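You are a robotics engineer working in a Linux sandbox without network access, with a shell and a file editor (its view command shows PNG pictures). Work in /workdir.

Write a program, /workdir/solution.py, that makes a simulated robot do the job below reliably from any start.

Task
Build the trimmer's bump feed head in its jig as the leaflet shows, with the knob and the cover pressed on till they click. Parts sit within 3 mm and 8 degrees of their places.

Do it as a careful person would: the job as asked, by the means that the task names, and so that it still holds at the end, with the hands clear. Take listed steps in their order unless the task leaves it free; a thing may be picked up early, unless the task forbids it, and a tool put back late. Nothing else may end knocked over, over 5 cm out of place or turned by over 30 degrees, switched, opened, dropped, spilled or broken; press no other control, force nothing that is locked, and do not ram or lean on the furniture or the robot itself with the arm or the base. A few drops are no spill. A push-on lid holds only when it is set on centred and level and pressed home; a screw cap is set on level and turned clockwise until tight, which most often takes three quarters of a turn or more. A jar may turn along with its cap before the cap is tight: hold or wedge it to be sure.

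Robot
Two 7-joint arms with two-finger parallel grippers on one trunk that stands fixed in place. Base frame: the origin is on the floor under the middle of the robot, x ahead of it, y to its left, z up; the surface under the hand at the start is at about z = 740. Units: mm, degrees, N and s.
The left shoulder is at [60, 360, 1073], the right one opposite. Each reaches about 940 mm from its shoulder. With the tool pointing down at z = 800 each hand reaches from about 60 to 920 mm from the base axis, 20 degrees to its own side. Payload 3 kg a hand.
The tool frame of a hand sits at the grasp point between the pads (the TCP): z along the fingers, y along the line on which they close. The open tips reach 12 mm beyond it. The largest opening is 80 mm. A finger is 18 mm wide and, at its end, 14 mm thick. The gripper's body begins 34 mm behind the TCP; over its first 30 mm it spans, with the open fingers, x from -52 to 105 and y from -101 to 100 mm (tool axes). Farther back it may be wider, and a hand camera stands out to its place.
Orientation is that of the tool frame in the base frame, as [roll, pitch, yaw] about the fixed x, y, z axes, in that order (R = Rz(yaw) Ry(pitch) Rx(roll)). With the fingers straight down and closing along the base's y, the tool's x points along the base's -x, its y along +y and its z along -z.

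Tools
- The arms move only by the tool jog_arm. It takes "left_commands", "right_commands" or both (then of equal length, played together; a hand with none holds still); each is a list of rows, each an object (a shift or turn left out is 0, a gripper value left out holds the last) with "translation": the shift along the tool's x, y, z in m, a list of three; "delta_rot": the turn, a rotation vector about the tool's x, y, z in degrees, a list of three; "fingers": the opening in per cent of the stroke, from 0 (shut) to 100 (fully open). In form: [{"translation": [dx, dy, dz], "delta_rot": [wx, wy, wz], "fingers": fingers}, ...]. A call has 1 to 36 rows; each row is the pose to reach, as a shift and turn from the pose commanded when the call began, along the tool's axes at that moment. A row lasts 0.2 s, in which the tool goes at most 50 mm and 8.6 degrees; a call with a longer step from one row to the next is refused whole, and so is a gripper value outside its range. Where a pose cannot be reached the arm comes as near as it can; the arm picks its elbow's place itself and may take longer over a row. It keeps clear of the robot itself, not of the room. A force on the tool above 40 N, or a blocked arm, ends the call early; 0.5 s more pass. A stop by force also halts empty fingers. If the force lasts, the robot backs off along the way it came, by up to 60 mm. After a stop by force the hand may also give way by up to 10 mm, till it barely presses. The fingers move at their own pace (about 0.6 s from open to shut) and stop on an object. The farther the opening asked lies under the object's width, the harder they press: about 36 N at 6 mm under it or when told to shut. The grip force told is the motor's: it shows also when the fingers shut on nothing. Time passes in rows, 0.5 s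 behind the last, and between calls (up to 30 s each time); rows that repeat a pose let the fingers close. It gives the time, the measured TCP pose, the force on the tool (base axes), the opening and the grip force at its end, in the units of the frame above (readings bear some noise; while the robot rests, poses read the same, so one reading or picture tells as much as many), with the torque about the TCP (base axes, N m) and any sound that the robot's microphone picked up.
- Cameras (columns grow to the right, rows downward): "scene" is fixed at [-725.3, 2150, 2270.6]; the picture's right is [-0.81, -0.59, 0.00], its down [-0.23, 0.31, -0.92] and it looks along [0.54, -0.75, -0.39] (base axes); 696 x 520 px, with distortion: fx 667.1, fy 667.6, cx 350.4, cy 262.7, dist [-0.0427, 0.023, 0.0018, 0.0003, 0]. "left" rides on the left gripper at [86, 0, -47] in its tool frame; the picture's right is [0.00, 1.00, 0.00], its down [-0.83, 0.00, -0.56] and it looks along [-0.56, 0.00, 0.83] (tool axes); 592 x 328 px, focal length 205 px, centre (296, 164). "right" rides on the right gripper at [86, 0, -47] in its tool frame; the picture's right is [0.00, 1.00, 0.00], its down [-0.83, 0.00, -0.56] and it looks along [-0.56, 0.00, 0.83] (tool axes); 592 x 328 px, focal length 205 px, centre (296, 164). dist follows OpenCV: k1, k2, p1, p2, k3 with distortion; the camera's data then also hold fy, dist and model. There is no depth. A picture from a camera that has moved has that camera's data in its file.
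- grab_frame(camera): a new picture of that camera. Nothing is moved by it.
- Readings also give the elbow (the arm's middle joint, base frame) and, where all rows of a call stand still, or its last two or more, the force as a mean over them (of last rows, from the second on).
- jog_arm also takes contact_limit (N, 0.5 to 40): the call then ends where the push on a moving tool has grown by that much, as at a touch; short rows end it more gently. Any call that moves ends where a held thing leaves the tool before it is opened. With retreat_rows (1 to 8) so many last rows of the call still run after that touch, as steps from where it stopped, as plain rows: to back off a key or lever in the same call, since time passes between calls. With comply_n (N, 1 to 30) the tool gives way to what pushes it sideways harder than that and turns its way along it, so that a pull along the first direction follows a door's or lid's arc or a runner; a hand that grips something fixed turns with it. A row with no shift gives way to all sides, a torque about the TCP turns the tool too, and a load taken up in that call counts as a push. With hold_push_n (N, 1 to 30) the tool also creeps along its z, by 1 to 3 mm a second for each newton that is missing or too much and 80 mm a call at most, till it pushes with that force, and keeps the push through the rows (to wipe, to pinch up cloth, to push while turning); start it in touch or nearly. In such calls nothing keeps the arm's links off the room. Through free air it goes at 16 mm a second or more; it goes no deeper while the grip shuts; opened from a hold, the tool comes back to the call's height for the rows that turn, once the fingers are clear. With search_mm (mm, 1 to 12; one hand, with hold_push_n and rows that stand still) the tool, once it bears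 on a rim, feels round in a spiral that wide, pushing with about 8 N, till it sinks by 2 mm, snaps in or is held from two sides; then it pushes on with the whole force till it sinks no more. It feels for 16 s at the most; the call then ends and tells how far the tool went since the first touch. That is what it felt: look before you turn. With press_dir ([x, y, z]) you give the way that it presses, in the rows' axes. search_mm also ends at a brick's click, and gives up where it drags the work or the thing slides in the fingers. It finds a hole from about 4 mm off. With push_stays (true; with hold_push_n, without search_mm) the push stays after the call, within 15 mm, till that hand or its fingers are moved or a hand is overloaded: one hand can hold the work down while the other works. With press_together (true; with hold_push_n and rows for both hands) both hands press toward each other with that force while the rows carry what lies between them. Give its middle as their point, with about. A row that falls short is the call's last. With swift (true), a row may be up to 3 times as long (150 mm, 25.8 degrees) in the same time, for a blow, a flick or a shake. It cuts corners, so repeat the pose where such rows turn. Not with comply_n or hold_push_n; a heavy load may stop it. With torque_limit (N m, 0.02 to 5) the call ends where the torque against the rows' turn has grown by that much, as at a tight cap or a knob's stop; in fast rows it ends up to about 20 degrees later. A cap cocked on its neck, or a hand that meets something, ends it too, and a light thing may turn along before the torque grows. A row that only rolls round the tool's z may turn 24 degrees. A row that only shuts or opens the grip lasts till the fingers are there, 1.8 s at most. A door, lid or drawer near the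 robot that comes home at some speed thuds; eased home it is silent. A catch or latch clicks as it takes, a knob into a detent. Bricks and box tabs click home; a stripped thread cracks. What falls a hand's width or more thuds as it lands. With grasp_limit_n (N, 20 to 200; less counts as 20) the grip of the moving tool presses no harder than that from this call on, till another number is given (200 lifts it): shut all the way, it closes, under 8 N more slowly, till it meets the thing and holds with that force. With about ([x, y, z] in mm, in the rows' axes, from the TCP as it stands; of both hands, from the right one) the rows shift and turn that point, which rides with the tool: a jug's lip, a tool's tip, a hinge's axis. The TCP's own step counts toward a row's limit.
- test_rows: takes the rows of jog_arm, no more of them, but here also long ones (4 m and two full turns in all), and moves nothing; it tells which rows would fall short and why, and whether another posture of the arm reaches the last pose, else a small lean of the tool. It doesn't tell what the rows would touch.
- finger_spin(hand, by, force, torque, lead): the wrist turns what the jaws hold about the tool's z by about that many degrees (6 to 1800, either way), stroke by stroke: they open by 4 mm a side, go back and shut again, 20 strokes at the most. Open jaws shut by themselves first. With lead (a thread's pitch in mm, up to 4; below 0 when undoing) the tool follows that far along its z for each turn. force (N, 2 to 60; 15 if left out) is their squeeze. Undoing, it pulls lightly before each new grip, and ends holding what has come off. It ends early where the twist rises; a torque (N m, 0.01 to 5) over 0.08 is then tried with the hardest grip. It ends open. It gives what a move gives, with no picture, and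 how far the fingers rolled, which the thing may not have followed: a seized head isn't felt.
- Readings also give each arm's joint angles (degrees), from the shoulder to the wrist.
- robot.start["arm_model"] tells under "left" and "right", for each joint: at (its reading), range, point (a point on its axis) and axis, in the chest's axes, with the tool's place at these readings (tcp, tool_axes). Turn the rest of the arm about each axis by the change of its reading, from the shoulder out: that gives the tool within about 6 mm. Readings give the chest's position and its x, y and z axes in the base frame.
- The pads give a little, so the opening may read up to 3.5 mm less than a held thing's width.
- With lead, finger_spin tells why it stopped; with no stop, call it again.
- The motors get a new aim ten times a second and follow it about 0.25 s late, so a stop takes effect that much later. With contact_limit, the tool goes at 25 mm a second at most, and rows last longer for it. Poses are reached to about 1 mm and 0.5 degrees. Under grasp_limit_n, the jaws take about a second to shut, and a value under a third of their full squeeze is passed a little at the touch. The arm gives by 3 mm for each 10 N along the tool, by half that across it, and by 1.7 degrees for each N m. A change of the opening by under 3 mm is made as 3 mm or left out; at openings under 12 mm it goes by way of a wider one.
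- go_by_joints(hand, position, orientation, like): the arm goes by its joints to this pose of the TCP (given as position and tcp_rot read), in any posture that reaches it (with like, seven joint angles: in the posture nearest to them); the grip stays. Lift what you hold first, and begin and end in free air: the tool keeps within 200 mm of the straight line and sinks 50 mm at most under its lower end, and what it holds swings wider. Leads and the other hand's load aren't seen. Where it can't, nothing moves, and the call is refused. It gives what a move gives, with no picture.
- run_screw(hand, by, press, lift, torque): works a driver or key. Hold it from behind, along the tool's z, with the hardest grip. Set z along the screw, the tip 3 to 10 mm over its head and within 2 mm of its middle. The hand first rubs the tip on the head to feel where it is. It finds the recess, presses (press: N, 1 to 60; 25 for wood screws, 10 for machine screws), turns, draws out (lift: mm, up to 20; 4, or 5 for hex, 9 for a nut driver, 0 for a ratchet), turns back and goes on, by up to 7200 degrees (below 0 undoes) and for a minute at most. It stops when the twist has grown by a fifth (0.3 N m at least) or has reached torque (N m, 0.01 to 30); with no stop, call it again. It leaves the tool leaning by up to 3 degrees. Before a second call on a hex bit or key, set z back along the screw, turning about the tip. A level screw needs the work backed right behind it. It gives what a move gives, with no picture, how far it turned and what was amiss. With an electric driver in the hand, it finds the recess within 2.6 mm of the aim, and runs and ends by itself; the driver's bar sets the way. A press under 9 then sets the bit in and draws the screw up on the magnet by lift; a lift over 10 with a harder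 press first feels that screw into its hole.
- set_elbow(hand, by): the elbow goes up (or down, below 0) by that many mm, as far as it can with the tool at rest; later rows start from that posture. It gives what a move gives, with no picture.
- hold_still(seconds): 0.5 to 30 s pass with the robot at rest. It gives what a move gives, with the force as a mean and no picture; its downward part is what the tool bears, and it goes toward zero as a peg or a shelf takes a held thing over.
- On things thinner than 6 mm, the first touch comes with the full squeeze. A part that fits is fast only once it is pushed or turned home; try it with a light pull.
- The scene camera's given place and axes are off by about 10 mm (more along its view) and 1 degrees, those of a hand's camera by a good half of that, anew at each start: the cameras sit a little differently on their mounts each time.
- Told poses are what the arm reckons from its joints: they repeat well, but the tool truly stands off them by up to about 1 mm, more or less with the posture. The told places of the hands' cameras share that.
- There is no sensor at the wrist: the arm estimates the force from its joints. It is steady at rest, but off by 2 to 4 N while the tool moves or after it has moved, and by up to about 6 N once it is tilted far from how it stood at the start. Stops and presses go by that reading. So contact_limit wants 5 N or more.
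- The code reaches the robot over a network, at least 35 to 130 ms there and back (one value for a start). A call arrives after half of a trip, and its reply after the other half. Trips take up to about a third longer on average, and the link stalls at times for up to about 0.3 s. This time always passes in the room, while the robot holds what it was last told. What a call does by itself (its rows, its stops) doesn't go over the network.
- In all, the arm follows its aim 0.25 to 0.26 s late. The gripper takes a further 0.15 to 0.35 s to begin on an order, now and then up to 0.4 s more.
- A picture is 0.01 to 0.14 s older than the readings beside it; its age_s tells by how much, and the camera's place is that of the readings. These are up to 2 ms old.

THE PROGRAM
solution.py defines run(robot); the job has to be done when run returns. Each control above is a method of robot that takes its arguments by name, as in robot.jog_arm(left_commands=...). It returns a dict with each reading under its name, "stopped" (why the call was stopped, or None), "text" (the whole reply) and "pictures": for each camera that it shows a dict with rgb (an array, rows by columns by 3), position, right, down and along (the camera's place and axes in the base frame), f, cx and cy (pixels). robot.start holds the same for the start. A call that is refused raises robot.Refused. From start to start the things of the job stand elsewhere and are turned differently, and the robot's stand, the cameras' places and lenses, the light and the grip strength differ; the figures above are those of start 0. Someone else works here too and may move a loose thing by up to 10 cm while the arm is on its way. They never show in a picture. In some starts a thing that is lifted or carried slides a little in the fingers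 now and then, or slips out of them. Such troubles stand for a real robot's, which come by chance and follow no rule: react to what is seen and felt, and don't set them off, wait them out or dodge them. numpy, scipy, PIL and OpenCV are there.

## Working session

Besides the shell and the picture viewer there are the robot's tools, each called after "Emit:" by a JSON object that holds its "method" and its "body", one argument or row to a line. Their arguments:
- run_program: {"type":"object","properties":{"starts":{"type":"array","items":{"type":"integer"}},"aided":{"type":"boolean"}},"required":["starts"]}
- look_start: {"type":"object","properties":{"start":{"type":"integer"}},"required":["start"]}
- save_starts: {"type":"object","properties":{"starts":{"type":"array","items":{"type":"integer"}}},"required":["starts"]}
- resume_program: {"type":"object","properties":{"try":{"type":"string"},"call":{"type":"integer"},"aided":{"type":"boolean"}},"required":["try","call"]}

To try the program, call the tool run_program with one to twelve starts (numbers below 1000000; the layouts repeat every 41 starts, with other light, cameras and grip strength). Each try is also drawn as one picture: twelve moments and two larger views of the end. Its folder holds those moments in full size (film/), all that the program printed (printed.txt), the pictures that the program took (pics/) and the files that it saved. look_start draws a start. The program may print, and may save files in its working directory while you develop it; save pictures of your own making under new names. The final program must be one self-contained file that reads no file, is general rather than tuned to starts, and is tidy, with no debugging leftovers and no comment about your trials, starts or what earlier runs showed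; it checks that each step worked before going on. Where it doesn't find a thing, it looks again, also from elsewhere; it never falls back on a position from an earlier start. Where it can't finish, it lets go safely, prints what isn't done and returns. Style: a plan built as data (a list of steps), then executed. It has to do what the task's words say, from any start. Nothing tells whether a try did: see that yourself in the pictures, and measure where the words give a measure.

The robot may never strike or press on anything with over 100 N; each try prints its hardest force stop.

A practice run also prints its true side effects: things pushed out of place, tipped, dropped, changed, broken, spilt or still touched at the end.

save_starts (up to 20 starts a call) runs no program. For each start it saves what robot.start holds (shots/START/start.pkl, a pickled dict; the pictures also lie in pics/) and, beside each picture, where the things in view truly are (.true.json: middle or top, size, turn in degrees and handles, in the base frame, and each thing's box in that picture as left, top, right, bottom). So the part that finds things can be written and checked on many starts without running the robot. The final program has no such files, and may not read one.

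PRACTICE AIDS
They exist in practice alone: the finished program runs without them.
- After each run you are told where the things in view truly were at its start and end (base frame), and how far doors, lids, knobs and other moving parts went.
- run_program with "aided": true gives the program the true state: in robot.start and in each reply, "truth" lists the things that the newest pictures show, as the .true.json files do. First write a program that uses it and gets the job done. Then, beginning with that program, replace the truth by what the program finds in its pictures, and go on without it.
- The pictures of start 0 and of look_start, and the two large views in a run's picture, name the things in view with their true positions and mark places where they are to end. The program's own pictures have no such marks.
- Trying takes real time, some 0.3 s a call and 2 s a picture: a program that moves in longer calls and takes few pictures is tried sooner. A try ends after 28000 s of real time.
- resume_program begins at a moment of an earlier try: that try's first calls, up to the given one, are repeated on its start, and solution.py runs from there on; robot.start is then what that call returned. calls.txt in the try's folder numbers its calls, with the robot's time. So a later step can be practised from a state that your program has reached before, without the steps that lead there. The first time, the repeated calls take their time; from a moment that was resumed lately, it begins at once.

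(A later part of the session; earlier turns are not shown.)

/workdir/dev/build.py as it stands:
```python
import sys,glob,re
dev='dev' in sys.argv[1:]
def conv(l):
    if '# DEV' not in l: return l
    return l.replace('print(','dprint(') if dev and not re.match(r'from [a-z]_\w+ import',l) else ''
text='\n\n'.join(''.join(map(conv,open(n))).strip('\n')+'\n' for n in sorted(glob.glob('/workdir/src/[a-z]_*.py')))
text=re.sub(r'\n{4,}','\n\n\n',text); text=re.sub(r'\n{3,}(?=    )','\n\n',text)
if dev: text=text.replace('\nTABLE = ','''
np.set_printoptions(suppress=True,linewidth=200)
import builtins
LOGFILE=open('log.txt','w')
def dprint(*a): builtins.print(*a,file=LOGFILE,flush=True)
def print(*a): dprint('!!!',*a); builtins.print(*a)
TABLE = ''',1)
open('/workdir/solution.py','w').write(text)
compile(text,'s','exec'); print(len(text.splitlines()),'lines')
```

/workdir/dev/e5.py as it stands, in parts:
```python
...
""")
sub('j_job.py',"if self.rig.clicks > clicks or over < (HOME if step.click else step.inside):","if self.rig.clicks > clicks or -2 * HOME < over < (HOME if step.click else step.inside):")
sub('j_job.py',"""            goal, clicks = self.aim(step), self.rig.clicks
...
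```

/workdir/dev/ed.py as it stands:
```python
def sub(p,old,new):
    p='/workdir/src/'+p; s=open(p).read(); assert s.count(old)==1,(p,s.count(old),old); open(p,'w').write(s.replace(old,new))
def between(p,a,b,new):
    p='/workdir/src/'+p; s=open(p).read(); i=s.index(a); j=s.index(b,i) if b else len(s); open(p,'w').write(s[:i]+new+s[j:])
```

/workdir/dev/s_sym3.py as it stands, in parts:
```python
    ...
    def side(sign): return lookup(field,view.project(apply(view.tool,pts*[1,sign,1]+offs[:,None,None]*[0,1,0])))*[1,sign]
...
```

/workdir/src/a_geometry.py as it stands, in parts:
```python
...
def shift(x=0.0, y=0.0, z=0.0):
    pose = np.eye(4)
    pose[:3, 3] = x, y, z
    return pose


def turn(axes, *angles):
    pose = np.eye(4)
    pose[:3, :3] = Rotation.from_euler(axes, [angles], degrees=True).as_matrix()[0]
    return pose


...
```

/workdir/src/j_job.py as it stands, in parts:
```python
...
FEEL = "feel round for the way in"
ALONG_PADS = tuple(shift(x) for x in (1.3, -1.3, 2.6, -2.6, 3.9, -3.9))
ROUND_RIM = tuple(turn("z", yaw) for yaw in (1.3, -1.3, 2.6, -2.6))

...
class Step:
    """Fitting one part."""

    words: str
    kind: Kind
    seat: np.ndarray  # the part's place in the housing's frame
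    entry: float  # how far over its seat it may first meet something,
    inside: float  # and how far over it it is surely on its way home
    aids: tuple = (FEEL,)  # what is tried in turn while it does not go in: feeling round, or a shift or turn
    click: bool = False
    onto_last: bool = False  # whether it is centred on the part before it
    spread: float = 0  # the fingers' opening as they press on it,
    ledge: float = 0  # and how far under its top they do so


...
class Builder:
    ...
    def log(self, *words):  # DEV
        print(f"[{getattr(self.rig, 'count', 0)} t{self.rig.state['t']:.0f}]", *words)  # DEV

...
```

Emit:
{"method": "run_program", "body": {
  "starts": [2033,2034,2035,2036,2037,2038,2039,2040,2041,2042,2043,2044],
  "aided": true
}}

```text
start 2033: the program ran to its end; ended at 478 s after 274 calls; force stops 0; side effects: none; picture: runs/036_start2033/film.png
truly, at the start (base frame, mm): arbor bolt middle [563.0, -197.0, 756.0], turned 151.0 degrees; line eyelet middle [783.0, 100.0, 763.0], turned 33.0 degrees; line eyelet middle [663.0, 1.0, 763.0], turned -173.0 degrees; bump spring middle [800.0, -225.0, 767.0], turned 99.0 degrees; wound line spool middle [584.0, 50.0, 766.0], turned -29.0 degrees; bump knob middle [595.0, -68.0, 761.0], turned 38.0 degrees; trimmer head cover middle [655.0, -290.0, 767.0], turned -14.0 degrees; trimmer head housing middle [695.0, -120.0, 776.0], turned -90.0 degrees; trimmer head kit board middle [715.0, -120.0, 758.0], turned -90.0 degrees; orange t-shirt middle [684.0, -522.0, 777.0], its own corners (two of the hem, then the upper outer ends) [[612.0, -521.0, 741.0], [683.0, -508.0, 742.0], [736.0, -611.0, 741.0], [635.0, -448.0, 742.0]], the middle of its top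 edge [773.0, -533.0, 745.0], 18% lying open
truly, at the end (base frame, mm): line eyelet middle [695.0, -164.0, 789.0], turned 91.0 degrees; line eyelet middle [694.0, -76.0, 789.0], turned 91.0 degrees; bump spring middle [696.0, -120.0, 783.0], turned -116.0 degrees; wound line spool middle [695.0, -121.0, 792.0], turned 132.0 degrees; bump knob middle [695.0, -121.0, 809.0], turned 177.0 degrees; trimmer head cover middle [695.0, -120.0, 799.0], turned 91.0 degrees; orange t-shirt middle [684.0, -522.0, 777.0], its own corners (two of the hem, then the upper outer ends) [[612.0, -521.0, 741.0], [683.0, -508.0, 742.0], [736.0, -611.0, 741.0], [635.0, -448.0, 742.0]], the middle of its top edge [773.0, -533.0, 745.0], 18% lying open; trimmer head housing middle [695.0, -120.0, 776.0], turned -89.0 degrees; trimmer head kit board middle [715.0, -120.0, 758.0], turned -90.0 degrees

start 2034: the program ran to its end; ended at 537 s after 305 calls; force stops 0; side effects: none; picture: runs/036_start2034/film.png
truly, at the start (base frame, mm): arbor bolt middle [834.0, -66.0, 746.0], turned -94.0 degrees; line eyelet middle [774.0, 203.0, 763.0], turned 127.0 degrees; line eyelet middle [756.0, 157.0, 763.0], turned -40.0 degrees; bump spring middle [599.0, 170.0, 753.0], turned -106.0 degrees; wound line spool middle [771.0, 285.0, 769.0], turned -133.0 degrees; bump knob middle [597.0, -69.0, 762.0], turned -25.0 degrees; trimmer head cover middle [745.0, -150.0, 769.0], turned -90.0 degrees; trimmer head housing middle [695.0, 30.0, 776.0], turned -90.0 degrees; orange t-shirt middle [684.0, -372.0, 777.0], its own corners (two of the hem, then the upper outer ends) [[613.0, -371.0, 741.0], [683.0, -358.0, 742.0], [736.0, -461.0, 741.0], [635.0, -298.0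, 742.0]], the middle of its top edge [773.0, -383.0, 745.0], 18% lying open; trimmer head kit board middle [715.0, 30.0, 758.0], turned -90.0 degrees
truly, at the end (base frame, mm): line eyelet middle [695.0, -14.0, 789.0], turned -90.0 degrees; bump spring middle [695.0, 30.0, 783.0], turned -130.0 degrees; wound line spool middle [695.0, 31.0, 792.0], turned -13.0 degrees; bump knob middle [695.0, 31.0, 809.0], turned 174.0 degrees; trimmer head cover middle [695.0, 30.0, 799.0], turned -90.0 degrees; orange t-shirt middle [684.0, -372.0, 777.0], its own corners (two of the hem, then the upper outer ends) [[613.0, -371.0, 741.0], [683.0, -358.0, 742.0], [736.0, -461.0, 741.0], [635.0, -298.0, 742.0]], the middle of its top edge [773.0, -383.0, 745.0], 18% lying open

start 2035: the program ran to its end; ended at 441 s after 260 calls; force stops 0; side effects: none; picture: runs/036_start2035/film.png
truly, at the start (base frame, mm): arbor bolt middle [626.0, 106.0, 770.0], turned -63.0 degrees; line eyelet middle [752.0, -48.0, 763.0], turned 88.0 degrees; line eyelet middle [576.0, 113.0, 749.0], turned -146.0 degrees; bump spring middle [752.0, 162.0, 767.0], turned 101.0 degrees; wound line spool middle [568.0, 207.0, 758.0], turned 33.0 degrees; bump knob middle [573.0, -67.0, 753.0], turned 13.0 degrees; trimmer head cover middle [745.0, -150.0, 769.0], turned -90.0 degrees; orange t-shirt middle [684.0, -372.0, 777.0], its own corners (two of the hem, then the upper outer ends) [[613.0, -371.0, 741.0], [683.0, -358.0, 742.0], [736.0, -461.0, 741.0], [635.0, -298.0, 742.0]], the middle of its top edge [773.0, -383.0, 745.0], 18% lying open; trimmer head housing middle [695.0, 30.0, 776.0], turned -90.0 degrees; trimmer head kit board middle [715.0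, 30.0, 758.0], turned -90.0 degrees; bump feed head leaflet middle [962.0, 47.0, 873.0], turned -88.0 degrees
truly, at the end (base frame, mm): line eyelet middle [696.0, 74.0, 789.0], turned -90.0 degrees; line eyelet middle [695.0, -14.0, 789.0], turned -90.0 degrees; bump spring middle [696.0, 30.0, 783.0], turned 103.0 degrees; wound line spool middle [696.0, 30.0, 792.0], turned -87.0 degrees; bump knob middle [696.0, 30.0, 809.0], turned 112.0 degrees; trimmer head cover middle [695.0, 30.0, 799.0], turned 90.0 degrees; orange t-shirt middle [684.0, -372.0, 777.0], its own corners (two of the hem, then the upper outer ends) [[613.0, -371.0, 741.0], [683.0, -358.0, 742.0], [736.0, -461.0, 741.0], [635.0, -298.0, 742.0]], the middle of its top edge [773.0, -383.0, 745.0], 18% lying open

start 2036: the program ran to its end; ended at 517 s after 288 calls; force stops 0; side effects: none; picture: runs/036_start2036/film.png
truly, at the start (base frame, mm): arbor bolt middle [707.0, -51.0, 770.0], turned 110.0 degrees; line eyelet middle [798.0, 296.0, 744.0], turned 88.0 degrees; line eyelet middle [749.0, -67.0, 763.0], turned 105.0 degrees; bump spring middle [587.0, 149.0, 753.0], turned 45.0 degrees; wound line spool middle [750.0, 210.0, 772.0], turned -90.0 degrees; bump knob middle [596.0, 37.0, 761.0], turned 0.0 degrees; trimmer head cover middle [645.0, -181.0, 761.0], turned 131.0 degrees; orange t-shirt middle [684.0, -372.0, 777.0], its own corners (two of the hem, then the upper outer ends) [[613.0, -371.0, 741.0], [683.0, -358.0, 742.0], [736.0, -461.0, 741.0], [635.0, -297.0, 742.0]], the middle of its top edge [773.0, -383.0, 745.0], 18% lying open; trimmer head housing middle [695.0, 30.0, 776.0], turned -90.0 degrees; trimmer head kit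 board middle [715.0, 30.0, 758.0], turned -90.0 degrees
truly, at the end (base frame, mm): line eyelet middle [695.0, -14.0, 789.0], turned -90.0 degrees; wound line spool middle [695.0, 29.0, 792.0], turned -71.0 degrees; bump knob middle [695.0, 29.0, 809.0], turned -120.0 degrees; trimmer head cover middle [695.0, 30.0, 799.0], turned -91.0 degrees; orange t-shirt middle [684.0, -372.0, 777.0], its own corners (two of the hem, then the upper outer ends) [[613.0, -371.0, 741.0], [683.0, -358.0, 742.0], [736.0, -461.0, 741.0], [635.0, -297.0, 742.0]], the middle of its top edge [773.0, -383.0, 745.0], 18% lying open

start 2037: the program ran to its end; ended at 518 s after 293 calls; force stops 0; side effects: none; picture: runs/036_start2037/film.png
truly, at the start (base frame, mm): arbor bolt middle [531.0, 48.0, 756.0], turned -49.0 degrees; line eyelet middle [635.0, 180.0, 749.0], turned -116.0 degrees; line eyelet middle [519.0, 172.0, 749.0], turned -58.0 degrees; bump spring middle [652.0, 18.0, 767.0], turned -30.0 degrees; wound line spool middle [700.0, 110.0, 772.0], turned -90.0 degrees; bump knob middle [736.0, -325.0, 762.0], turned 28.0 degrees; trimmer head cover middle [601.0, -275.0, 760.0], turned -167.0 degrees; trimmer head housing middle [645.0, -70.0, 776.0], turned -90.0 degrees; trimmer head kit board middle [665.0, -70.0, 758.0], turned -90.0 degrees; orange t-shirt middle [634.0, -472.0, 777.0], its own corners (two of the hem, then the upper outer ends) [[562.0, -471.0, 741.0], [633.0, -458.0, 742.0], [686.0, -561.0, 741.0], [585.0, -398.0, 742.0]], the middle of its top edge [723.0, -483.0, 745.0], 18% lying open; bump feed head leaflet middle [899.0, -61.0, 873.0], turned -88.0 degrees
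truly, at the end (base frame, mm): line eyelet middle [644.0, -114.0, 789.0], turned -90.0 degrees; line eyelet middle [643.0, -26.0, 789.0], turned 91.0 degrees; wound line spool middle [644.0, -69.0, 792.0], turned -110.0 degrees; bump knob middle [644.0, -69.0, 809.0], turned 132.0 degrees; trimmer head cover middle [644.0, -70.0, 799.0], turned -89.0 degrees; orange t-shirt middle [634.0, -472.0, 777.0], its own corners (two of the hem, then the upper outer ends) [[562.0, -471.0, 741.0], [633.0, -458.0, 742.0], [686.0, -561.0, 741.0], [585.0, -398.0, 742.0]], the middle of its top edge [723.0, -483.0, 745.0], 18% lying open; trimmer head housing middle [644.0, -70.0, 776.0], turned -90.0 degrees; trimmer head kit board middle [664.0, -70.0, 758.0], turned -90.0 degrees

start 2038: the program ran to its end; ended at 445 s after 255 calls; force stops 0; side effects: none; picture: runs/036_start2038/film.png
truly, at the start (base frame, mm): arbor bolt middle [676.0, 159.0, 770.0], turned 137.0 degrees; line eyelet middle [675.0, 242.0, 763.0], turned 12.0 degrees; line eyelet middle [642.0, 263.0, 749.0], turned 17.0 degrees; bump spring middle [738.0, 139.0, 767.0], turned -123.0 degrees; wound line spool middle [800.0, 210.0, 772.0], turned -90.0 degrees; bump knob middle [668.0, -75.0, 767.0], turned 38.0 degrees; trimmer head cover middle [708.0, -200.0, 760.0], turned 179.0 degrees; trimmer head housing middle [745.0, 30.0, 776.0], turned -90.0 degrees; trimmer head kit board middle [765.0, 30.0, 758.0], turned -90.0 degrees; orange t-shirt middle [734.0, -372.0, 777.0], its own corners (two of the hem, then the upper outer ends) [[663.0, -371.0, 741.0], [733.0, -358.0, 742.0], [786.0, -461.0, 741.0], [685.0, -298.0, 742.0]], the middle of its top edge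 [823.0, -383.0, 745.0], 18% lying open
truly, at the end (base frame, mm): line eyelet middle [743.0, 74.0, 789.0], turned 90.0 degrees; line eyelet middle [743.0, -14.0, 789.0], turned 90.0 degrees; wound line spool middle [743.0, 31.0, 792.0], turned -169.0 degrees; bump knob middle [743.0, 31.0, 809.0], turned 58.0 degrees; trimmer head cover middle [743.0, 30.0, 799.0], turned -90.0 degrees; orange t-shirt middle [734.0, -372.0, 777.0], its own corners (two of the hem, then the upper outer ends) [[663.0, -371.0, 741.0], [733.0, -358.0, 742.0], [786.0, -461.0, 741.0], [685.0, -298.0, 742.0]], the middle of its top edge [823.0, -383.0, 745.0], 18% lying open

start 2039: the program ran to its end; ended at 556 s after 315 calls; force stops 0; side effects: none; picture: runs/036_start2039/film.png
truly, at the start (base frame, mm): arbor bolt middle [589.0, -42.0, 756.0], turned -35.0 degrees; line eyelet middle [822.0, 135.0, 749.0], turned 143.0 degrees; line eyelet middle [716.0, -19.0, 763.0], turned -149.0 degrees; bump spring middle [776.0, 154.0, 752.0], turned -178.0 degrees; wound line spool middle [565.0, 92.0, 758.0], turned 142.0 degrees; bump knob middle [617.0, -219.0, 767.0], turned 120.0 degrees; trimmer head cover middle [672.0, -336.0, 767.0], turned -105.0 degrees; orange t-shirt middle [684.0, -522.0, 777.0], its own corners (two of the hem, then the upper outer ends) [[613.0, -521.0, 741.0], [683.0, -508.0, 742.0], [736.0, -611.0, 741.0], [635.0, -447.0, 742.0]], the middle of its top edge [773.0, -533.0, 745.0], 18% lying open; trimmer head housing middle [695.0, -120.0, 776.0], turned -90.0 degrees; trimmer head kit board middle [715.0, -120.0, 758.0], turned -90.0 degrees
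truly, at the end (base frame, mm): line eyelet middle [695.0, -76.0, 789.0], turned -90.0 degrees; line eyelet middle [695.0, -164.0, 789.0], turned -90.0 degrees; bump spring middle [696.0, -120.0, 783.0], turned 152.0 degrees; wound line spool middle [696.0, -120.0, 792.0], turned -178.0 degrees; bump knob middle [696.0, -120.0, 809.0], turned 160.0 degrees; trimmer head cover middle [695.0, -120.0, 799.0], turned -90.0 degrees; orange t-shirt middle [684.0, -522.0, 777.0], its own corners (two of the hem, then the upper outer ends) [[613.0, -521.0, 741.0], [683.0, -508.0, 742.0], [736.0, -611.0, 741.0], [635.0, -447.0, 742.0]], the middle of its top edge [773.0, -533.0, 745.0], 18% lying open; trimmer head housing middle [695.0, -120.0, 776.0], turned -90.0 degrees; trimmer head kit board middle [715.0, -120.0, 758.0], turned -90.0 degrees

start 2040: the program ran to its end; ended at 596 s after 326 calls; force stops 0; side effects: none; picture: runs/036_start2040/film.png
truly, at the start (base frame, mm): arbor bolt middle [592.0, -188.0, 770.0], turned -98.0 degrees; line eyelet middle [663.0, 27.0, 763.0], turned -95.0 degrees; line eyelet middle [628.0, 195.0, 744.0], turned -177.0 degrees; bump spring middle [623.0, -142.0, 767.0], turned -10.0 degrees; wound line spool middle [700.0, 110.0, 772.0], turned -90.0 degrees; bump knob middle [539.0, -147.0, 753.0], turned 178.0 degrees; trimmer head cover middle [695.0, -250.0, 769.0], turned -90.0 degrees; trimmer head housing middle [645.0, -70.0, 776.0], turned -90.0 degrees; trimmer head kit board middle [665.0, -70.0, 758.0], turned -90.0 degrees; orange t-shirt middle [634.0, -472.0, 777.0], its own corners (two of the hem, then the upper outer ends) [[562.0, -471.0, 741.0], [633.0, -458.0, 742.0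], [686.0, -561.0, 741.0], [585.0, -398.0, 742.0]], the middle of its top edge [723.0, -483.0, 745.0], 18% lying open
truly, at the end (base frame, mm): line eyelet middle [645.0, -114.0, 789.0], turned -90.0 degrees; line eyelet middle [645.0, -26.0, 789.0], turned 90.0 degrees; wound line spool middle [645.0, -70.0, 792.0], turned 49.0 degrees; bump knob middle [645.0, -70.0, 809.0], turned -161.0 degrees; trimmer head cover middle [645.0, -70.0, 799.0], turned -90.0 degrees; orange t-shirt middle [634.0, -472.0, 777.0], its own corners (two of the hem, then the upper outer ends) [[562.0, -471.0, 741.0], [633.0, -458.0, 742.0], [686.0, -561.0, 741.0], [585.0, -398.0, 742.0]], the middle of its top edge [723.0, -483.0, 745.0], 18% lying open; trimmer head housing middle [645.0, -70.0, 776.0], turned -90.0 degrees; trimmer head kit board middle [665.0, -70.0, 758.0], turned -90.0 degrees

start 2041: the program ran to its end; ended at 638 s after 361 calls; force stops 0; side effects: none; picture: runs/036_start2041/film.png
truly, at the start (base frame, mm): arbor bolt middle [616.0, 201.0, 770.0], turned -170.0 degrees; line eyelet middle [599.0, 98.0, 749.0], turned -133.0 degrees; line eyelet middle [599.0, -71.0, 744.0], turned 44.0 degrees; bump spring middle [602.0, -19.0, 753.0], turned 25.0 degrees; wound line spool middle [750.0, 160.0, 772.0], turned -90.0 degrees; bump knob middle [583.0, -128.0, 753.0], turned 22.0 degrees; trimmer head cover middle [745.0, -200.0, 769.0], turned -90.0 degrees; orange t-shirt middle [684.0, -422.0, 777.0], its own corners (two of the hem, then the upper outer ends) [[612.0, -421.0, 741.0], [683.0, -408.0, 742.0], [736.0, -511.0, 741.0], [635.0, -348.0, 742.0]], the middle of its top edge [773.0, -433.0, 745.0], 18%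 lying open; trimmer head housing middle [695.0, -20.0, 776.0], turned -90.0 degrees; trimmer head kit board middle [715.0, -20.0, 758.0], turned -90.0 degrees
truly, at the end (base frame, mm): line eyelet middle [691.0, -65.0, 789.0], turned -89.0 degrees; line eyelet middle [690.0, 23.0, 789.0], turned 91.0 degrees; wound line spool middle [689.0, -21.0, 792.0], turned -50.0 degrees; bump knob middle [689.0, -21.0, 809.0], turned 23.0 degrees; trimmer head cover middle [690.0, -21.0, 799.0], turned -89.0 degrees; orange t-shirt middle [684.0, -422.0, 777.0], its own corners (two of the hem, then the upper outer ends) [[612.0, -421.0, 741.0], [683.0, -408.0, 742.0], [736.0, -511.0, 741.0], [635.0, -348.0, 742.0]], the middle of its top edge [773.0, -433.0, 745.0], 18% lying open
To put the spool in, it tries again: stopped in row 4 (left hand): the held thing left the tool; the commanded pose is now the measured one.

start 2042: the program ran to its end; ended at 578 s after 325 calls; force stops 0; side effects: none; picture: runs/036_start2042/film.png
truly, at the start (base frame, mm): arbor bolt middle [878.0, -172.0, 756.0], turned -45.0 degrees; line eyelet middle [611.0, 139.0, 749.0], turned 12.0 degrees; line eyelet middle [729.0, 188.0, 744.0], turned -16.0 degrees; bump spring middle [696.0, -210.0, 767.0], turned 151.0 degrees; wound line spool middle [800.0, 110.0, 772.0], turned -90.0 degrees; bump knob middle [616.0, -99.0, 753.0], turned -84.0 degrees; trimmer head cover middle [795.0, -250.0, 769.0], turned -90.0 degrees; trimmer head housing middle [745.0, -70.0, 776.0], turned -90.0 degrees; trimmer head kit board middle [765.0, -70.0, 758.0], turned -90.0 degrees; orange t-shirt middle [734.0, -472.0, 777.0], its own corners (two of the hem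, then the upper outer ends) [[662.0, -471.0, 741.0], [733.0, -458.0, 742.0], [786.0, -561.0, 741.0], [685.0, -398.0, 742.0]], the middle of its top edge [823.0, -483.0, 745.0], 18% lying open
truly, at the end (base frame, mm): line eyelet middle [745.0, -114.0, 789.0], turned -90.0 degrees; line eyelet middle [745.0, -26.0, 789.0], turned 90.0 degrees; bump spring middle [746.0, -69.0, 783.0], turned 31.0 degrees; wound line spool middle [746.0, -69.0, 792.0], turned -112.0 degrees; bump knob middle [746.0, -69.0, 809.0], turned -145.0 degrees; trimmer head cover middle [745.0, -70.0, 799.0], turned -90.0 degrees; orange t-shirt middle [734.0, -472.0, 777.0], its own corners (two of the hem, then the upper outer ends) [[662.0, -471.0, 741.0], [733.0, -458.0, 742.0], [786.0, -561.0, 741.0], [685.0, -398.0, 742.0]], the middle of its top edge [823.0, -483.0, 745.0], 18% lying open; trimmer head housing middle [745.0, -70.0, 776.0], turned -90.0 degrees

start 2043: the program ran to its end; ended at 757 s after 397 calls; force stops 1, the hardest at 40 N; side effects: none; picture: runs/036_start2043/film.png
truly, at the start (base frame, mm): arbor bolt middle [605.0, 73.0, 770.0], turned -34.0 degrees; line eyelet middle [509.0, -259.0, 744.0], turned -92.0 degrees; line eyelet middle [511.0, -231.0, 744.0], turned -171.0 degrees; bump spring middle [653.0, 104.0, 767.0], turned 54.0 degrees; wound line spool middle [600.0, -210.0, 772.0], turned 90.0 degrees; bump knob middle [545.0, 45.0, 767.0], turned -33.0 degrees; trimmer head cover middle [679.0, 195.0, 760.0], turned -159.0 degrees; bump feed head leaflet middle [400.0, -45.0, 873.0], turned 90.0 degrees; trimmer head housing middle [655.0, -30.0, 776.0], turned 90.0 degrees; orange t-shirt middle [665.0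, 372.0, 777.0], its own corners (two of the hem, then the upper outer ends) [[737.0, 371.0, 741.0], [667.0, 358.0, 742.0], [614.0, 461.0, 741.0], [715.0, 298.0, 742.0]], the middle of its top edge [577.0, 383.0, 745.0], 18% lying open; trimmer head kit board middle [635.0, -30.0, 758.0], turned 90.0 degrees
truly, at the end (base frame, mm): line eyelet middle [647.0, -75.0, 789.0], turned -90.0 degrees; wound line spool middle [647.0, -32.0, 792.0], turned -150.0 degrees; bump knob middle [647.0, -32.0, 809.0], turned -74.0 degrees; trimmer head cover middle [647.0, -31.0, 799.0], turned -90.0 degrees; orange t-shirt middle [665.0, 372.0, 777.0], its own corners (two of the hem, then the upper outer ends) [[737.0, 371.0, 741.0], [667.0, 358.0, 742.0], [614.0, 461.0, 741.0], [715.0, 298.0, 742.0]], the middle of its top edge [577.0, 383.0, 745.0], 18% lying open
To put an eyelet into the left slot, it tries again: no grip is found for the eyelet.

start 2044: the program ran to its end; ended at 562 s after 324 calls; force stops 0; side effects: none; picture: runs/036_start2044/film.png
truly, at the start (base frame, mm): arbor bolt middle [605.0, 147.0, 756.0], turned -178.0 degrees; line eyelet middle [692.0, 244.0, 744.0], turned 91.0 degrees; line eyelet middle [571.0, 141.0, 749.0], turned -180.0 degrees; bump spring middle [791.0, -93.0, 767.0], turned 169.0 degrees; wound line spool middle [782.0, 118.0, 772.0], turned 60.0 degrees; bump knob middle [621.0, -115.0, 767.0], turned 37.0 degrees; trimmer head cover middle [745.0, -200.0, 769.0], turned -90.0 degrees; trimmer head housing middle [695.0, -20.0, 776.0], turned -90.0 degrees; trimmer head kit board middle [715.0, -20.0, 758.0], turned -90.0 degrees; orange t-shirt middle [684.0, -422.0, 777.0], its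 own corners (two of the hem, then the upper outer ends) [[612.0, -421.0, 741.0], [683.0, -408.0, 742.0], [736.0, -511.0, 741.0], [635.0, -348.0, 742.0]], the middle of its top edge [773.0, -433.0, 745.0], 18% lying open
truly, at the end (base frame, mm): line eyelet middle [695.0, 24.0, 789.0], turned 90.0 degrees; line eyelet middle [695.0, -64.0, 789.0], turned 90.0 degrees; bump spring middle [696.0, -20.0, 783.0], turned 108.0 degrees; wound line spool middle [696.0, -19.0, 792.0], turned -120.0 degrees; bump knob middle [696.0, -19.0, 809.0], turned -43.0 degrees; trimmer head cover middle [695.0, -20.0, 799.0], turned -90.0 degrees; orange t-shirt middle [684.0, -422.0, 777.0], its own corners (two of the hem, then the upper outer ends) [[612.0, -421.0, 741.0], [683.0, -408.0, 742.0], [736.0, -511.0, 741.0], [635.0, -348.0, 742.0]], the middle of its top edge [773.0, -433.0, 745.0], 18% lying open
```

```bash
cd /workdir; python3 dev/rep.py 036; for s in 2041 2043; do echo == $s; grep "^housing\|felt\|STOPPED\|!!!\|on it\|dragged" runs/036_start$s/log.txt | cut -c1-150; done
```

```text
2033 (24) | bol:r 20 19 . | eye:l . | eye:l . | spr:r . | spo:l . | kno:r . c | cov:r 2 c [274 t478] end
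2034 (25) | bol:rS(16.3) bol:rS(9.1) bol:r . | eye:l . | eye:l . | spr:l . | spo:l . | kno:r . c | cov:r 2 c [305 t537] end
2035 (26) | bol:l . | eye:r . | eye:l . | spr:l . | spo:l . | kno:r . c | cov:r 2 c [260 t441] end
2036 (27) | bol:r 4 F . | eye:lS(11.6) eye:l . | eye:r . | spr:l -2 | spo:l . | kno:l . c **BAD[0.3, -3.1, 0.1],-90,0** | cov:r 3 c [288 t517] end
2037 (28) | bol:l 21 21 5 F . **BAD[-3.4, -1.5, 0.7],-0,0** | eye:l 19 16 19 . | eye:lS(16.4) eye:l . | spr:l . | spo:l . | kno:r . c | cov:r . c [293 t518] end
2038 (29) | bol:l 3 F . | eye:l . | eye:l(8.6) . | spr:l . | spo:l . | kno:r . NOCLICK-0.9 | cov:r 2 c [255 t445] end
2039 (30) | bol:l . | eye:lS(16.6) eye:lS(9.0) eye:l 18 . | eye:l . | spr:lS(8.5) spr:l . **BAD[-1.3, -3.7, 0.1],44,0** | spo:l . **BAD[-0.4, -3.2, 0.6],52,0** | kno:r . c P2.0 | cov:r 2 c P2.3 [315 t556] end
2040 (31) | bol:r . | eye:lS(13.9) eye:lS(12.4) eye:lS(9.4) eye:l . | eye:l . | spr:r . | spo:l . | kno:r . c | cov:r 2 c [326 t596] end
2041 (32) | bol:l . | eye:rS(16.4) eye:rS(12.0) eye:r 2 | eye:l(8.5) . | spr:r . | spo:l STOP:held thing lef <stopped in row 4 (left hand): the held thing> spo:l 18 F . **BAD[-5.0, -2.9, 0.9],-0,0** | kno:r . c | cov:r 3 c [361 t638] end
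2042 (33) | bol:r(6.0) . | eye:lS(11.6) eye:l . | eye:l . | SURVEYF spr:r . | spo:l . | kno:r . c P1.9 | cov:r 3 c P2.0 [325 t578] end
2043 (34) | bol:l 4 F . **BAD[-3.1, 0.9, 0.4],60,0** | <no grip is found for the eyelet.> eye:rD(21.9) STOP:force on the t eye:rS(16.9) eye:rS(13.8) eye:r . | eye:rS(25.0) eye:rS(14.4) eye:rS(13.8) eye:r . | spr:l 9 F . **BAD[-7.6, -0.5, 0.4],-30,0** | spo:r . | kno:l . c | cov:l 3 c P1.7 [397 t757] end
2044 (35) | bol:l . | eye:lS(13.9) eye:lS(11.4) eye:lS(10.0) eye:l . | eye:l . | spr:r . | spo:l . P1.8 | kno:r . c | cov:r 2 c [324 t562] end
== 2041
housing [-0.3  0.   0. ] 0.1 0.47
housing [ 0.2 -0.4  0. ] 0.0 0.54
housing [0.1 0.1 0. ] -1.2 0.54
housing [-0.2  0.5  0. ] -0.0 0.51
      STOPPED jog_arm stopped in row 4 (left hand): the held thing left the tool; the commanded pose is now the measured one
!!! To put the spool in, it tries again: stopped in row 4 (left hand): the held thing left the tool; the commanded pose is now the measured one.
housing [-0.   0.5  0. ] 1.1 0.52
[297 t533]    felt None
housing [-5.4 -1.4  0. ] 0.6 0.49
housing [0.2 0.2 0. ] 0.3 0.44
== 2043
housing [ 0.3 -0.4  0. ] -0.0 0.49
[89 t171]    felt stopped in row 3 (left hand): it sank and bears again, or is held from two sides; the commanded pose
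!!! To put an eyelet into the left slot, it tries again: no grip is found for the eyelet.
      STOPPED jog_arm stopped in row 13 (right hand): the force on the tool passed its limit at 40 N (the readings are from after the stop); the comma
[122 t259] on it [1.4, -1.1, 3.0] [ 513.8 -264.8  763.3] TRUE-est [ 0.7 -0.3 -0.8] yaw 174.0 tilt 89 (est yaw 83.2 tilt 90.0)
[123 t261] dragged [0.9, 1.8, 6.5] [ 531.1 -292.9  763.2] TRUE-est [-0.8  3.   1.2] yaw 174.0 tilt 77 (est yaw 83.2 tilt 90.0)
housing [-2.1 -0.1  0. ] 0.0 0.44
housing [-0.5  0.4  0. ] -1.1 0.49
housing [ 0.3 -1.   0. ] 0.3 0.49
[305 t601]    felt None
housing [-6.4 -1.9  0. ] 0.7 0.34
housing [ 0.5 -0.   0. ] -0.3 0.52
housing [ 0.5 -0.3  0. ] 0.0 0.47
```

```bash
cd /workdir && python3 - <<'E'
import glob,re
rows=[]
for d in sorted(glob.glob('runs/02[3-9]_*')+glob.glob('runs/03[0-9]_*')):
    try: L=open(d+'/log.txt').read().splitlines()
    except OSError: continue
    for i,l in enumerate(L):
        if 'prepared' in l: kind=l.split('prepared')[1].split()[0]; side=l.split('prepared')[1].split()[1]
        if 'TRUE-est' in l and re.match(r'\[\d+ t\d+\]     TRUE',l): H=re.search(r'TRUE-est \[(.*?)\]',l)[1]
        if ' felt ' in l:
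            b=next(x for x in L[i::-1] if 'sunk' in x); a=next(x for x in L[i:] if 'sunk' in x); h=next((x for x in L[i:] if x.startswith('housing')),'')
            t=lambda x:int(re.match(r'\[\d+ t(\d+)',x)[1]); ov=lambda x:x.split('sunk')[1].split()[0]
            m=re.search(r'TRUE-est \[(.*?)\] yaw \S+ tilt (\S+)',b); off=re.search(r'off \[(.*?)\]',b)[1].split()
            rel=[round(float(p)-float(q),1) for p,q in zip(m[1].split(),H.split())] if m else None
            rows.append((kind,d[5:].replace('_start','/'),side[0],ov(b),ov(a),t(l)-t(b),l.split('felt')[1][:6],'rel',rel,m and m[2],h[8:26]))
for r in sorted(rows): print(*r)
E
```

```text
bolt 023/13 l 3.7 -0.1 7  stopp rel [-0.4, 0.9, 0.1] 3 [-1.2 -0.   0. ] 0
bolt 023/15 l 16.8 8.8 5  stopp rel [-1.5, 0.4, 3.1] 11 [ 0.1 -0.4  0. ] -
bolt 023/15 l 20.5 -0.1 6  stopp rel [-0.2, 2.0, -0.6] 2 [ 0.6 -0.   0. ] -
bolt 023/15 l 21.2 12.4 7  stopp rel [-0.9, 1.7, -1.3] 1 [0.1 0.2 0. ] 0.1 
bolt 023/15 l 21.8 9.9 5  stopp rel [-1.8, -0.3, 2.1] 11 [-0.1 -0.1  0. ] 0
bolt 023/18 r 2.7 -0.4 7  stopp rel [1.3, -1.3, 1.3] 1 [0.1 0.4 0. ] -0.2
bolt 023/19 l 3.4 -0.3 7  stopp rel [1.1, 1.5, 0.5] 1 [-1.3  0.2  0. ] 0
bolt 023/22 l 4.4 0.6 9  stopp rel [1.2, 0.7, -0.5] 3 [-1.5 -0.4  0. ] -
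bolt 024/19 l 3.8 -0.3 7  stopp rel [-1.3, 1.4, 0.1] 0 [-1.9  0.7  0. ] 0
bolt 025/30 l 5.5 0.7 7  stopp rel [1.8, 0.1, -1.6] 3 [-1. -0.  0.] 0.0 
bolt 025/36 l 3.2 0.3 7  stopp rel [-1.8, -0.6, 0.7] 1 [-0.8 -0.1  0. ] -
bolt 027/34 l 3.7 -0.0 6  stopp rel [-1.1, 1.0, 0.2] 2 [-0.1  0.1  0. ] 0
bolt 028/49 r 2.6 -0.2 8  stopp rel [-0.3, 0.0, 0.3] 1 [ 0.2 -0.5  0. ] 0
bolt 032/2009 r 3.5 -0.5 7  stopp rel [1.4, 0.1, 0.4] 0 [-0.   0.1  0. ] 0
bolt 032/2018 r 5.4 1.8 5  stopp rel [0.0, -0.5, -1.5] 0 [-0.8  0.3  0. ] 0
bolt 034/2019 r 3.5 -0.1 7  stopp rel [1.2, -0.1, 0.3] 1 [0.1 0.3 0. ] 0.2 
bolt 035/2026 r 3.4 -0.3 5  stopp rel [-1.4, -0.2, 0.4] 2 [-0.5  0.   0. ] 0
bolt 035/2027 r 2.6 2.4 6  stopp rel [-0.1, 0.1, -2.7] 0 [-1.2 -1.2  0. ] -
bolt 036/2036 r 4.0 -1.2 8  stopp rel [0.8, -1.3, -0.1] 2 [-0.2  0.1  0. ] -
bolt 036/2037 l 4.6 0.7 7  stopp rel [-1.2, -1.4, -0.7] 3 [-1.2 -0.1  0. ] -
bolt 036/2038 l 3.4 0.1 5  stopp rel [0.0, -0.8, 0.5] 1 [-2.4 -0.2  0. ] -
bolt 036/2043 l 3.6 -0.1 8  stopp rel [1.7, 0.1, 0.3] 1 [-2.1 -0.1  0. ] 0
cover 025/29 r 8.9 1.1 11  stopp rel [0.3, 0.3, 0.3] 2 
knob 031/67 l 5.8 -3.8 6  stopp rel [-1.9, 3.4, 5.4] 8 [-0.8  0.3  0. ] 0
knob 035/2031 l 11.4 0.1 17  None rel [1.5, -1.5, 0.8] 0 [0.4 0.3 0. ] -0.2
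spool 023/13 l 22.5 0.0 15  None rel [-1.6, 1.9, -0.2] 0 [-4.2 -4.7  0. ] 0
spool 023/16 l 20.5 3.2 6  stopp rel [0.0, -0.1, -0.2] 0 [0.  0.4 0. ] 0.3 
spool 028/38 l 20.1 1.1 18  None rel [0.2, -0.2, -0.7] 2 [-3.7 -0.5  0. ] 0
spool 032/2009 l 19.5 0.7 11  stopp rel [0.4, -0.2, 0.0] 0 [ 0.6 -0.7  0. ] -
spool 032/2018 l 3.9 -0.1 11  stopp rel [0.1, 0.0, 0.5] 0 [0.4 1.  0. ] -0.0
spool 035/2022 l 19.1 -0.1 14  stopp rel [-0.6, 0.8, 0.3] 1 [-0.2  0.2  0. ] 1
spool 035/2029 r 4.0 -0.0 11  stopp rel [-0.2, 0.4, 0.4] 1 [0.1 0.3 0. ] -0.6
spool 036/2041 l 18.3 -1.1 16  None rel [0.2, 1.0, 1.1] 1 [-5.4 -1.4  0. ] 0
spring 023/11 l 9.8 -0.8 3  stopp rel [-0.2, 0.7, 0.1] 0 [-0.1 -0.2  0. ] -
spring 023/16 l 9.9 -2.0 4  stopp rel [-0.1, 1.8, 0.0] 2 [ 0.2 -0.3  0. ] 0
spring 023/18 l 9.5 -0.5 5  stopp rel [-1.0, -1.2, 0.3] 1 [0.5 0.1 0. ] -1.1
spring 023/20 l 9.3 -0.8 13  stopp rel [0.8, 0.8, 0.6] 3 [-2.3 -0.5  0. ] -
spring 025/24 r 9.3 -2.0 8  stopp rel [0.2, -0.8, -0.4] 4 [-1.  -0.9  0. ] 1
spring 027/34 l 9.8 -0.2 3  stopp rel [-2.6, -2.6, 0.1] 1 [0.3 0.2 0. ] -1.2
spring 028/75 l 8.9 -1.2 11  stopp rel [-1.8, -1.5, 1.0] 5 [-0.6  0.7  0. ] -
spring 032/2009 l 9.2 -1.5 18  None rel [2.3, -0.1, 0.7] 9 [-2.8  1.3  0. ] -
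spring 032/2013 l 8.3 1.1 2  stopp rel [1.7, 2.0, 0.6] 8 [-0.1  0.1  0. ] -
spring 035/2021 l 7.7 7.9 6  stopp rel [0.4, 0.4, -7.8] 0 [-0.7 -0.2  0. ] 0
spring 035/2021 l 7.8 8.1 6  stopp rel [-0.2, -0.1, -7.9] 0 [-1.1  0.6  0. ] 0
spring 035/2021 l 7.9 7.9 5  stopp rel [0.5, 0.3, -8.0] 0 [-1.2  0.5  0. ] -
spring 035/2029 l 9.7 -0.2 3  stopp rel [0.2, 0.5, 0.2] 0 [-0.3  0.   0. ] -
spring 036/2043 l 9.1 -0.8 17  None rel [0.9, 0.4, -0.2] 4 [-6.4 -1.9  0. ] 0
```

```bash
cd /workdir/dev && python3 - <<'E'
from ed import *
sub('j_job.py','''ROUND_RIM = ''','''ALL_WAYS = tuple(shift(*turn("z", way)[:3, 0] * 1.6) for way in (0, 180, 60, 240, 120, 300))
ROUND_RIM = ''')
sub('j_job.py','''    aids: tuple = (FEEL,)  # what is tried in turn while it does not go in: feeling round, or a shift or turn''','''    aids: tuple = (*ALL_WAYS, FEEL)  # what is tried in turn while it does not go in: a shift, a turn or feeling round''')
E
cd .. && python3 dev/build.py && python3 dev/lint.py; python3 dev/build.py dev; sed -n '/===== put the bolt/,/===== put an eyelet into the right/p' runs/036_start2043/log.txt | cut -c1-190 | tail -42 | grep -v "peak\|made out"
```

```text
1933 lines
1997 lines
   move right 4 inf
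   move left 4 inf
   move right 10 inf
   move left 10 inf
   move right 14 21.9
   move left 14 inf
[116 t227] prepared eyelet right drag 21.9 tool [-180.  -20. -165.] TRUE-est [-0.3 -1.3 -0.8] yaw -92.0 tilt 90 (est yaw 83.2 tilt 90.0)
   confirm 0.99 0.83
      STOPPED jog_arm stopped in row 13 (right hand): the force on the tool passed its limit at 40 N (the readings are from after the stop); the commanded pose is now the measured one
[122 t259] on it [1.4, -1.1, 3.0] [ 513.8 -264.8  763.3] TRUE-est [ 0.7 -0.3 -0.8] yaw 174.0 tilt 89 (est yaw 83.2 tilt 90.0)
[123 t261] dragged [0.9, 1.8, 6.5] [ 531.1 -292.9  763.2] TRUE-est [-0.8  3.   1.2] yaw 174.0 tilt 77 (est yaw 83.2 tilt 90.0)
   move right 0 inf
   move left 0 inf
   move right 4 16.9
   move left 4 inf
[130 t269] prepared eyelet right stage 16.9 tool [-180.   28.  -96.] TRUE-est [-0.  -1.7 -0.8] yaw -7.0 tilt 90 (est yaw -5.5 tilt 90.0)
   confirm 1.0 0.75
[138 t287] gripped 17.6 off [-0.7  0.1 -0.5] TRUE-est [-0.  -1.9 -0.8] yaw -167.0 tilt 90 (est yaw -5.5 tilt 90.0)
[146 t301] put down 0.6 TRUE-est [0.4 2.6 0.2] yaw 90.0 tilt 90 (est yaw 180.0 tilt 15.0)
[148 t304] let go TRUE-est [-0.6 -0.4 -0.8] yaw 90.0 tilt 90 (est yaw 180.0 tilt 0.0)
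   move right 0 inf
   move left 0 inf
   move right 4 13.8
   move left 4 inf
[154 t310] prepared eyelet right stage 13.8 tool [180.  25. 180.] TRUE-est [ 0.2 -0.9 -0.7] yaw 90.0 tilt 90 (est yaw 0.0 tilt 90.0)
   confirm 1.0 0.64
[160 t325] gripped 7.8 off [-0.5  0.2  0.1] TRUE-est [ 0.2  0.3 -0.7] yaw 90.0 tilt 90 (est yaw 180.0 tilt 90.0)
[165 t333] put down 0.2 TRUE-est [-0.6  1.6 -0.3] yaw 0.0 tilt 162 (est yaw -90.0 tilt 18.0)
[167 t336] let go TRUE-est [-1.6 -1.4 -2.3] yaw 0.0 tilt 180 (est yaw -90.0 tilt 0.0)
   move right 0 2.0
[174 t346] prepared eyelet right fit 2.0 tool [180.   0. -90.] TRUE-est [-0.6 -1.2 -0.7] yaw 0.0 tilt 180 (est yaw 90.0 tilt 0.0)
   confirm 1.0 0.79
[180 t357] gripped 7.8 off [ 0.8 -0.3  0.5] TRUE-est [ 0.4 -1.2 -0.7] yaw 0.0 tilt 180 (est yaw 90.0 tilt 0.0)
[183 t362] in hand 1.0 TRUE-est [-0.7 -1.1 -0.7] yaw -90.0 tilt 180 (est yaw 0.3 tilt 0.1)
housing [-2.1 -0.1  0. ] 0.0 0.44
[183 t362]     TRUE-est [-0.  -0.9 -0.2] yaw 90.0 tilt 0 (est yaw -179.9 tilt 0.0)
[185 t366]    sunk 0.2 off [ 0.8 -0.1] TRUE-est [-0.9 -0.6 -0.5] yaw -90.0 tilt 180 (est yaw 0.1 tilt 0.0)
[190 t373] pressed 0.3 TRUE-est [-1.1 -0.7 -0.3] yaw -90.0 tilt 180 (est yaw 0.1 tilt 0.0)
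[191 t374] ===== put an eyelet into the right slot
```

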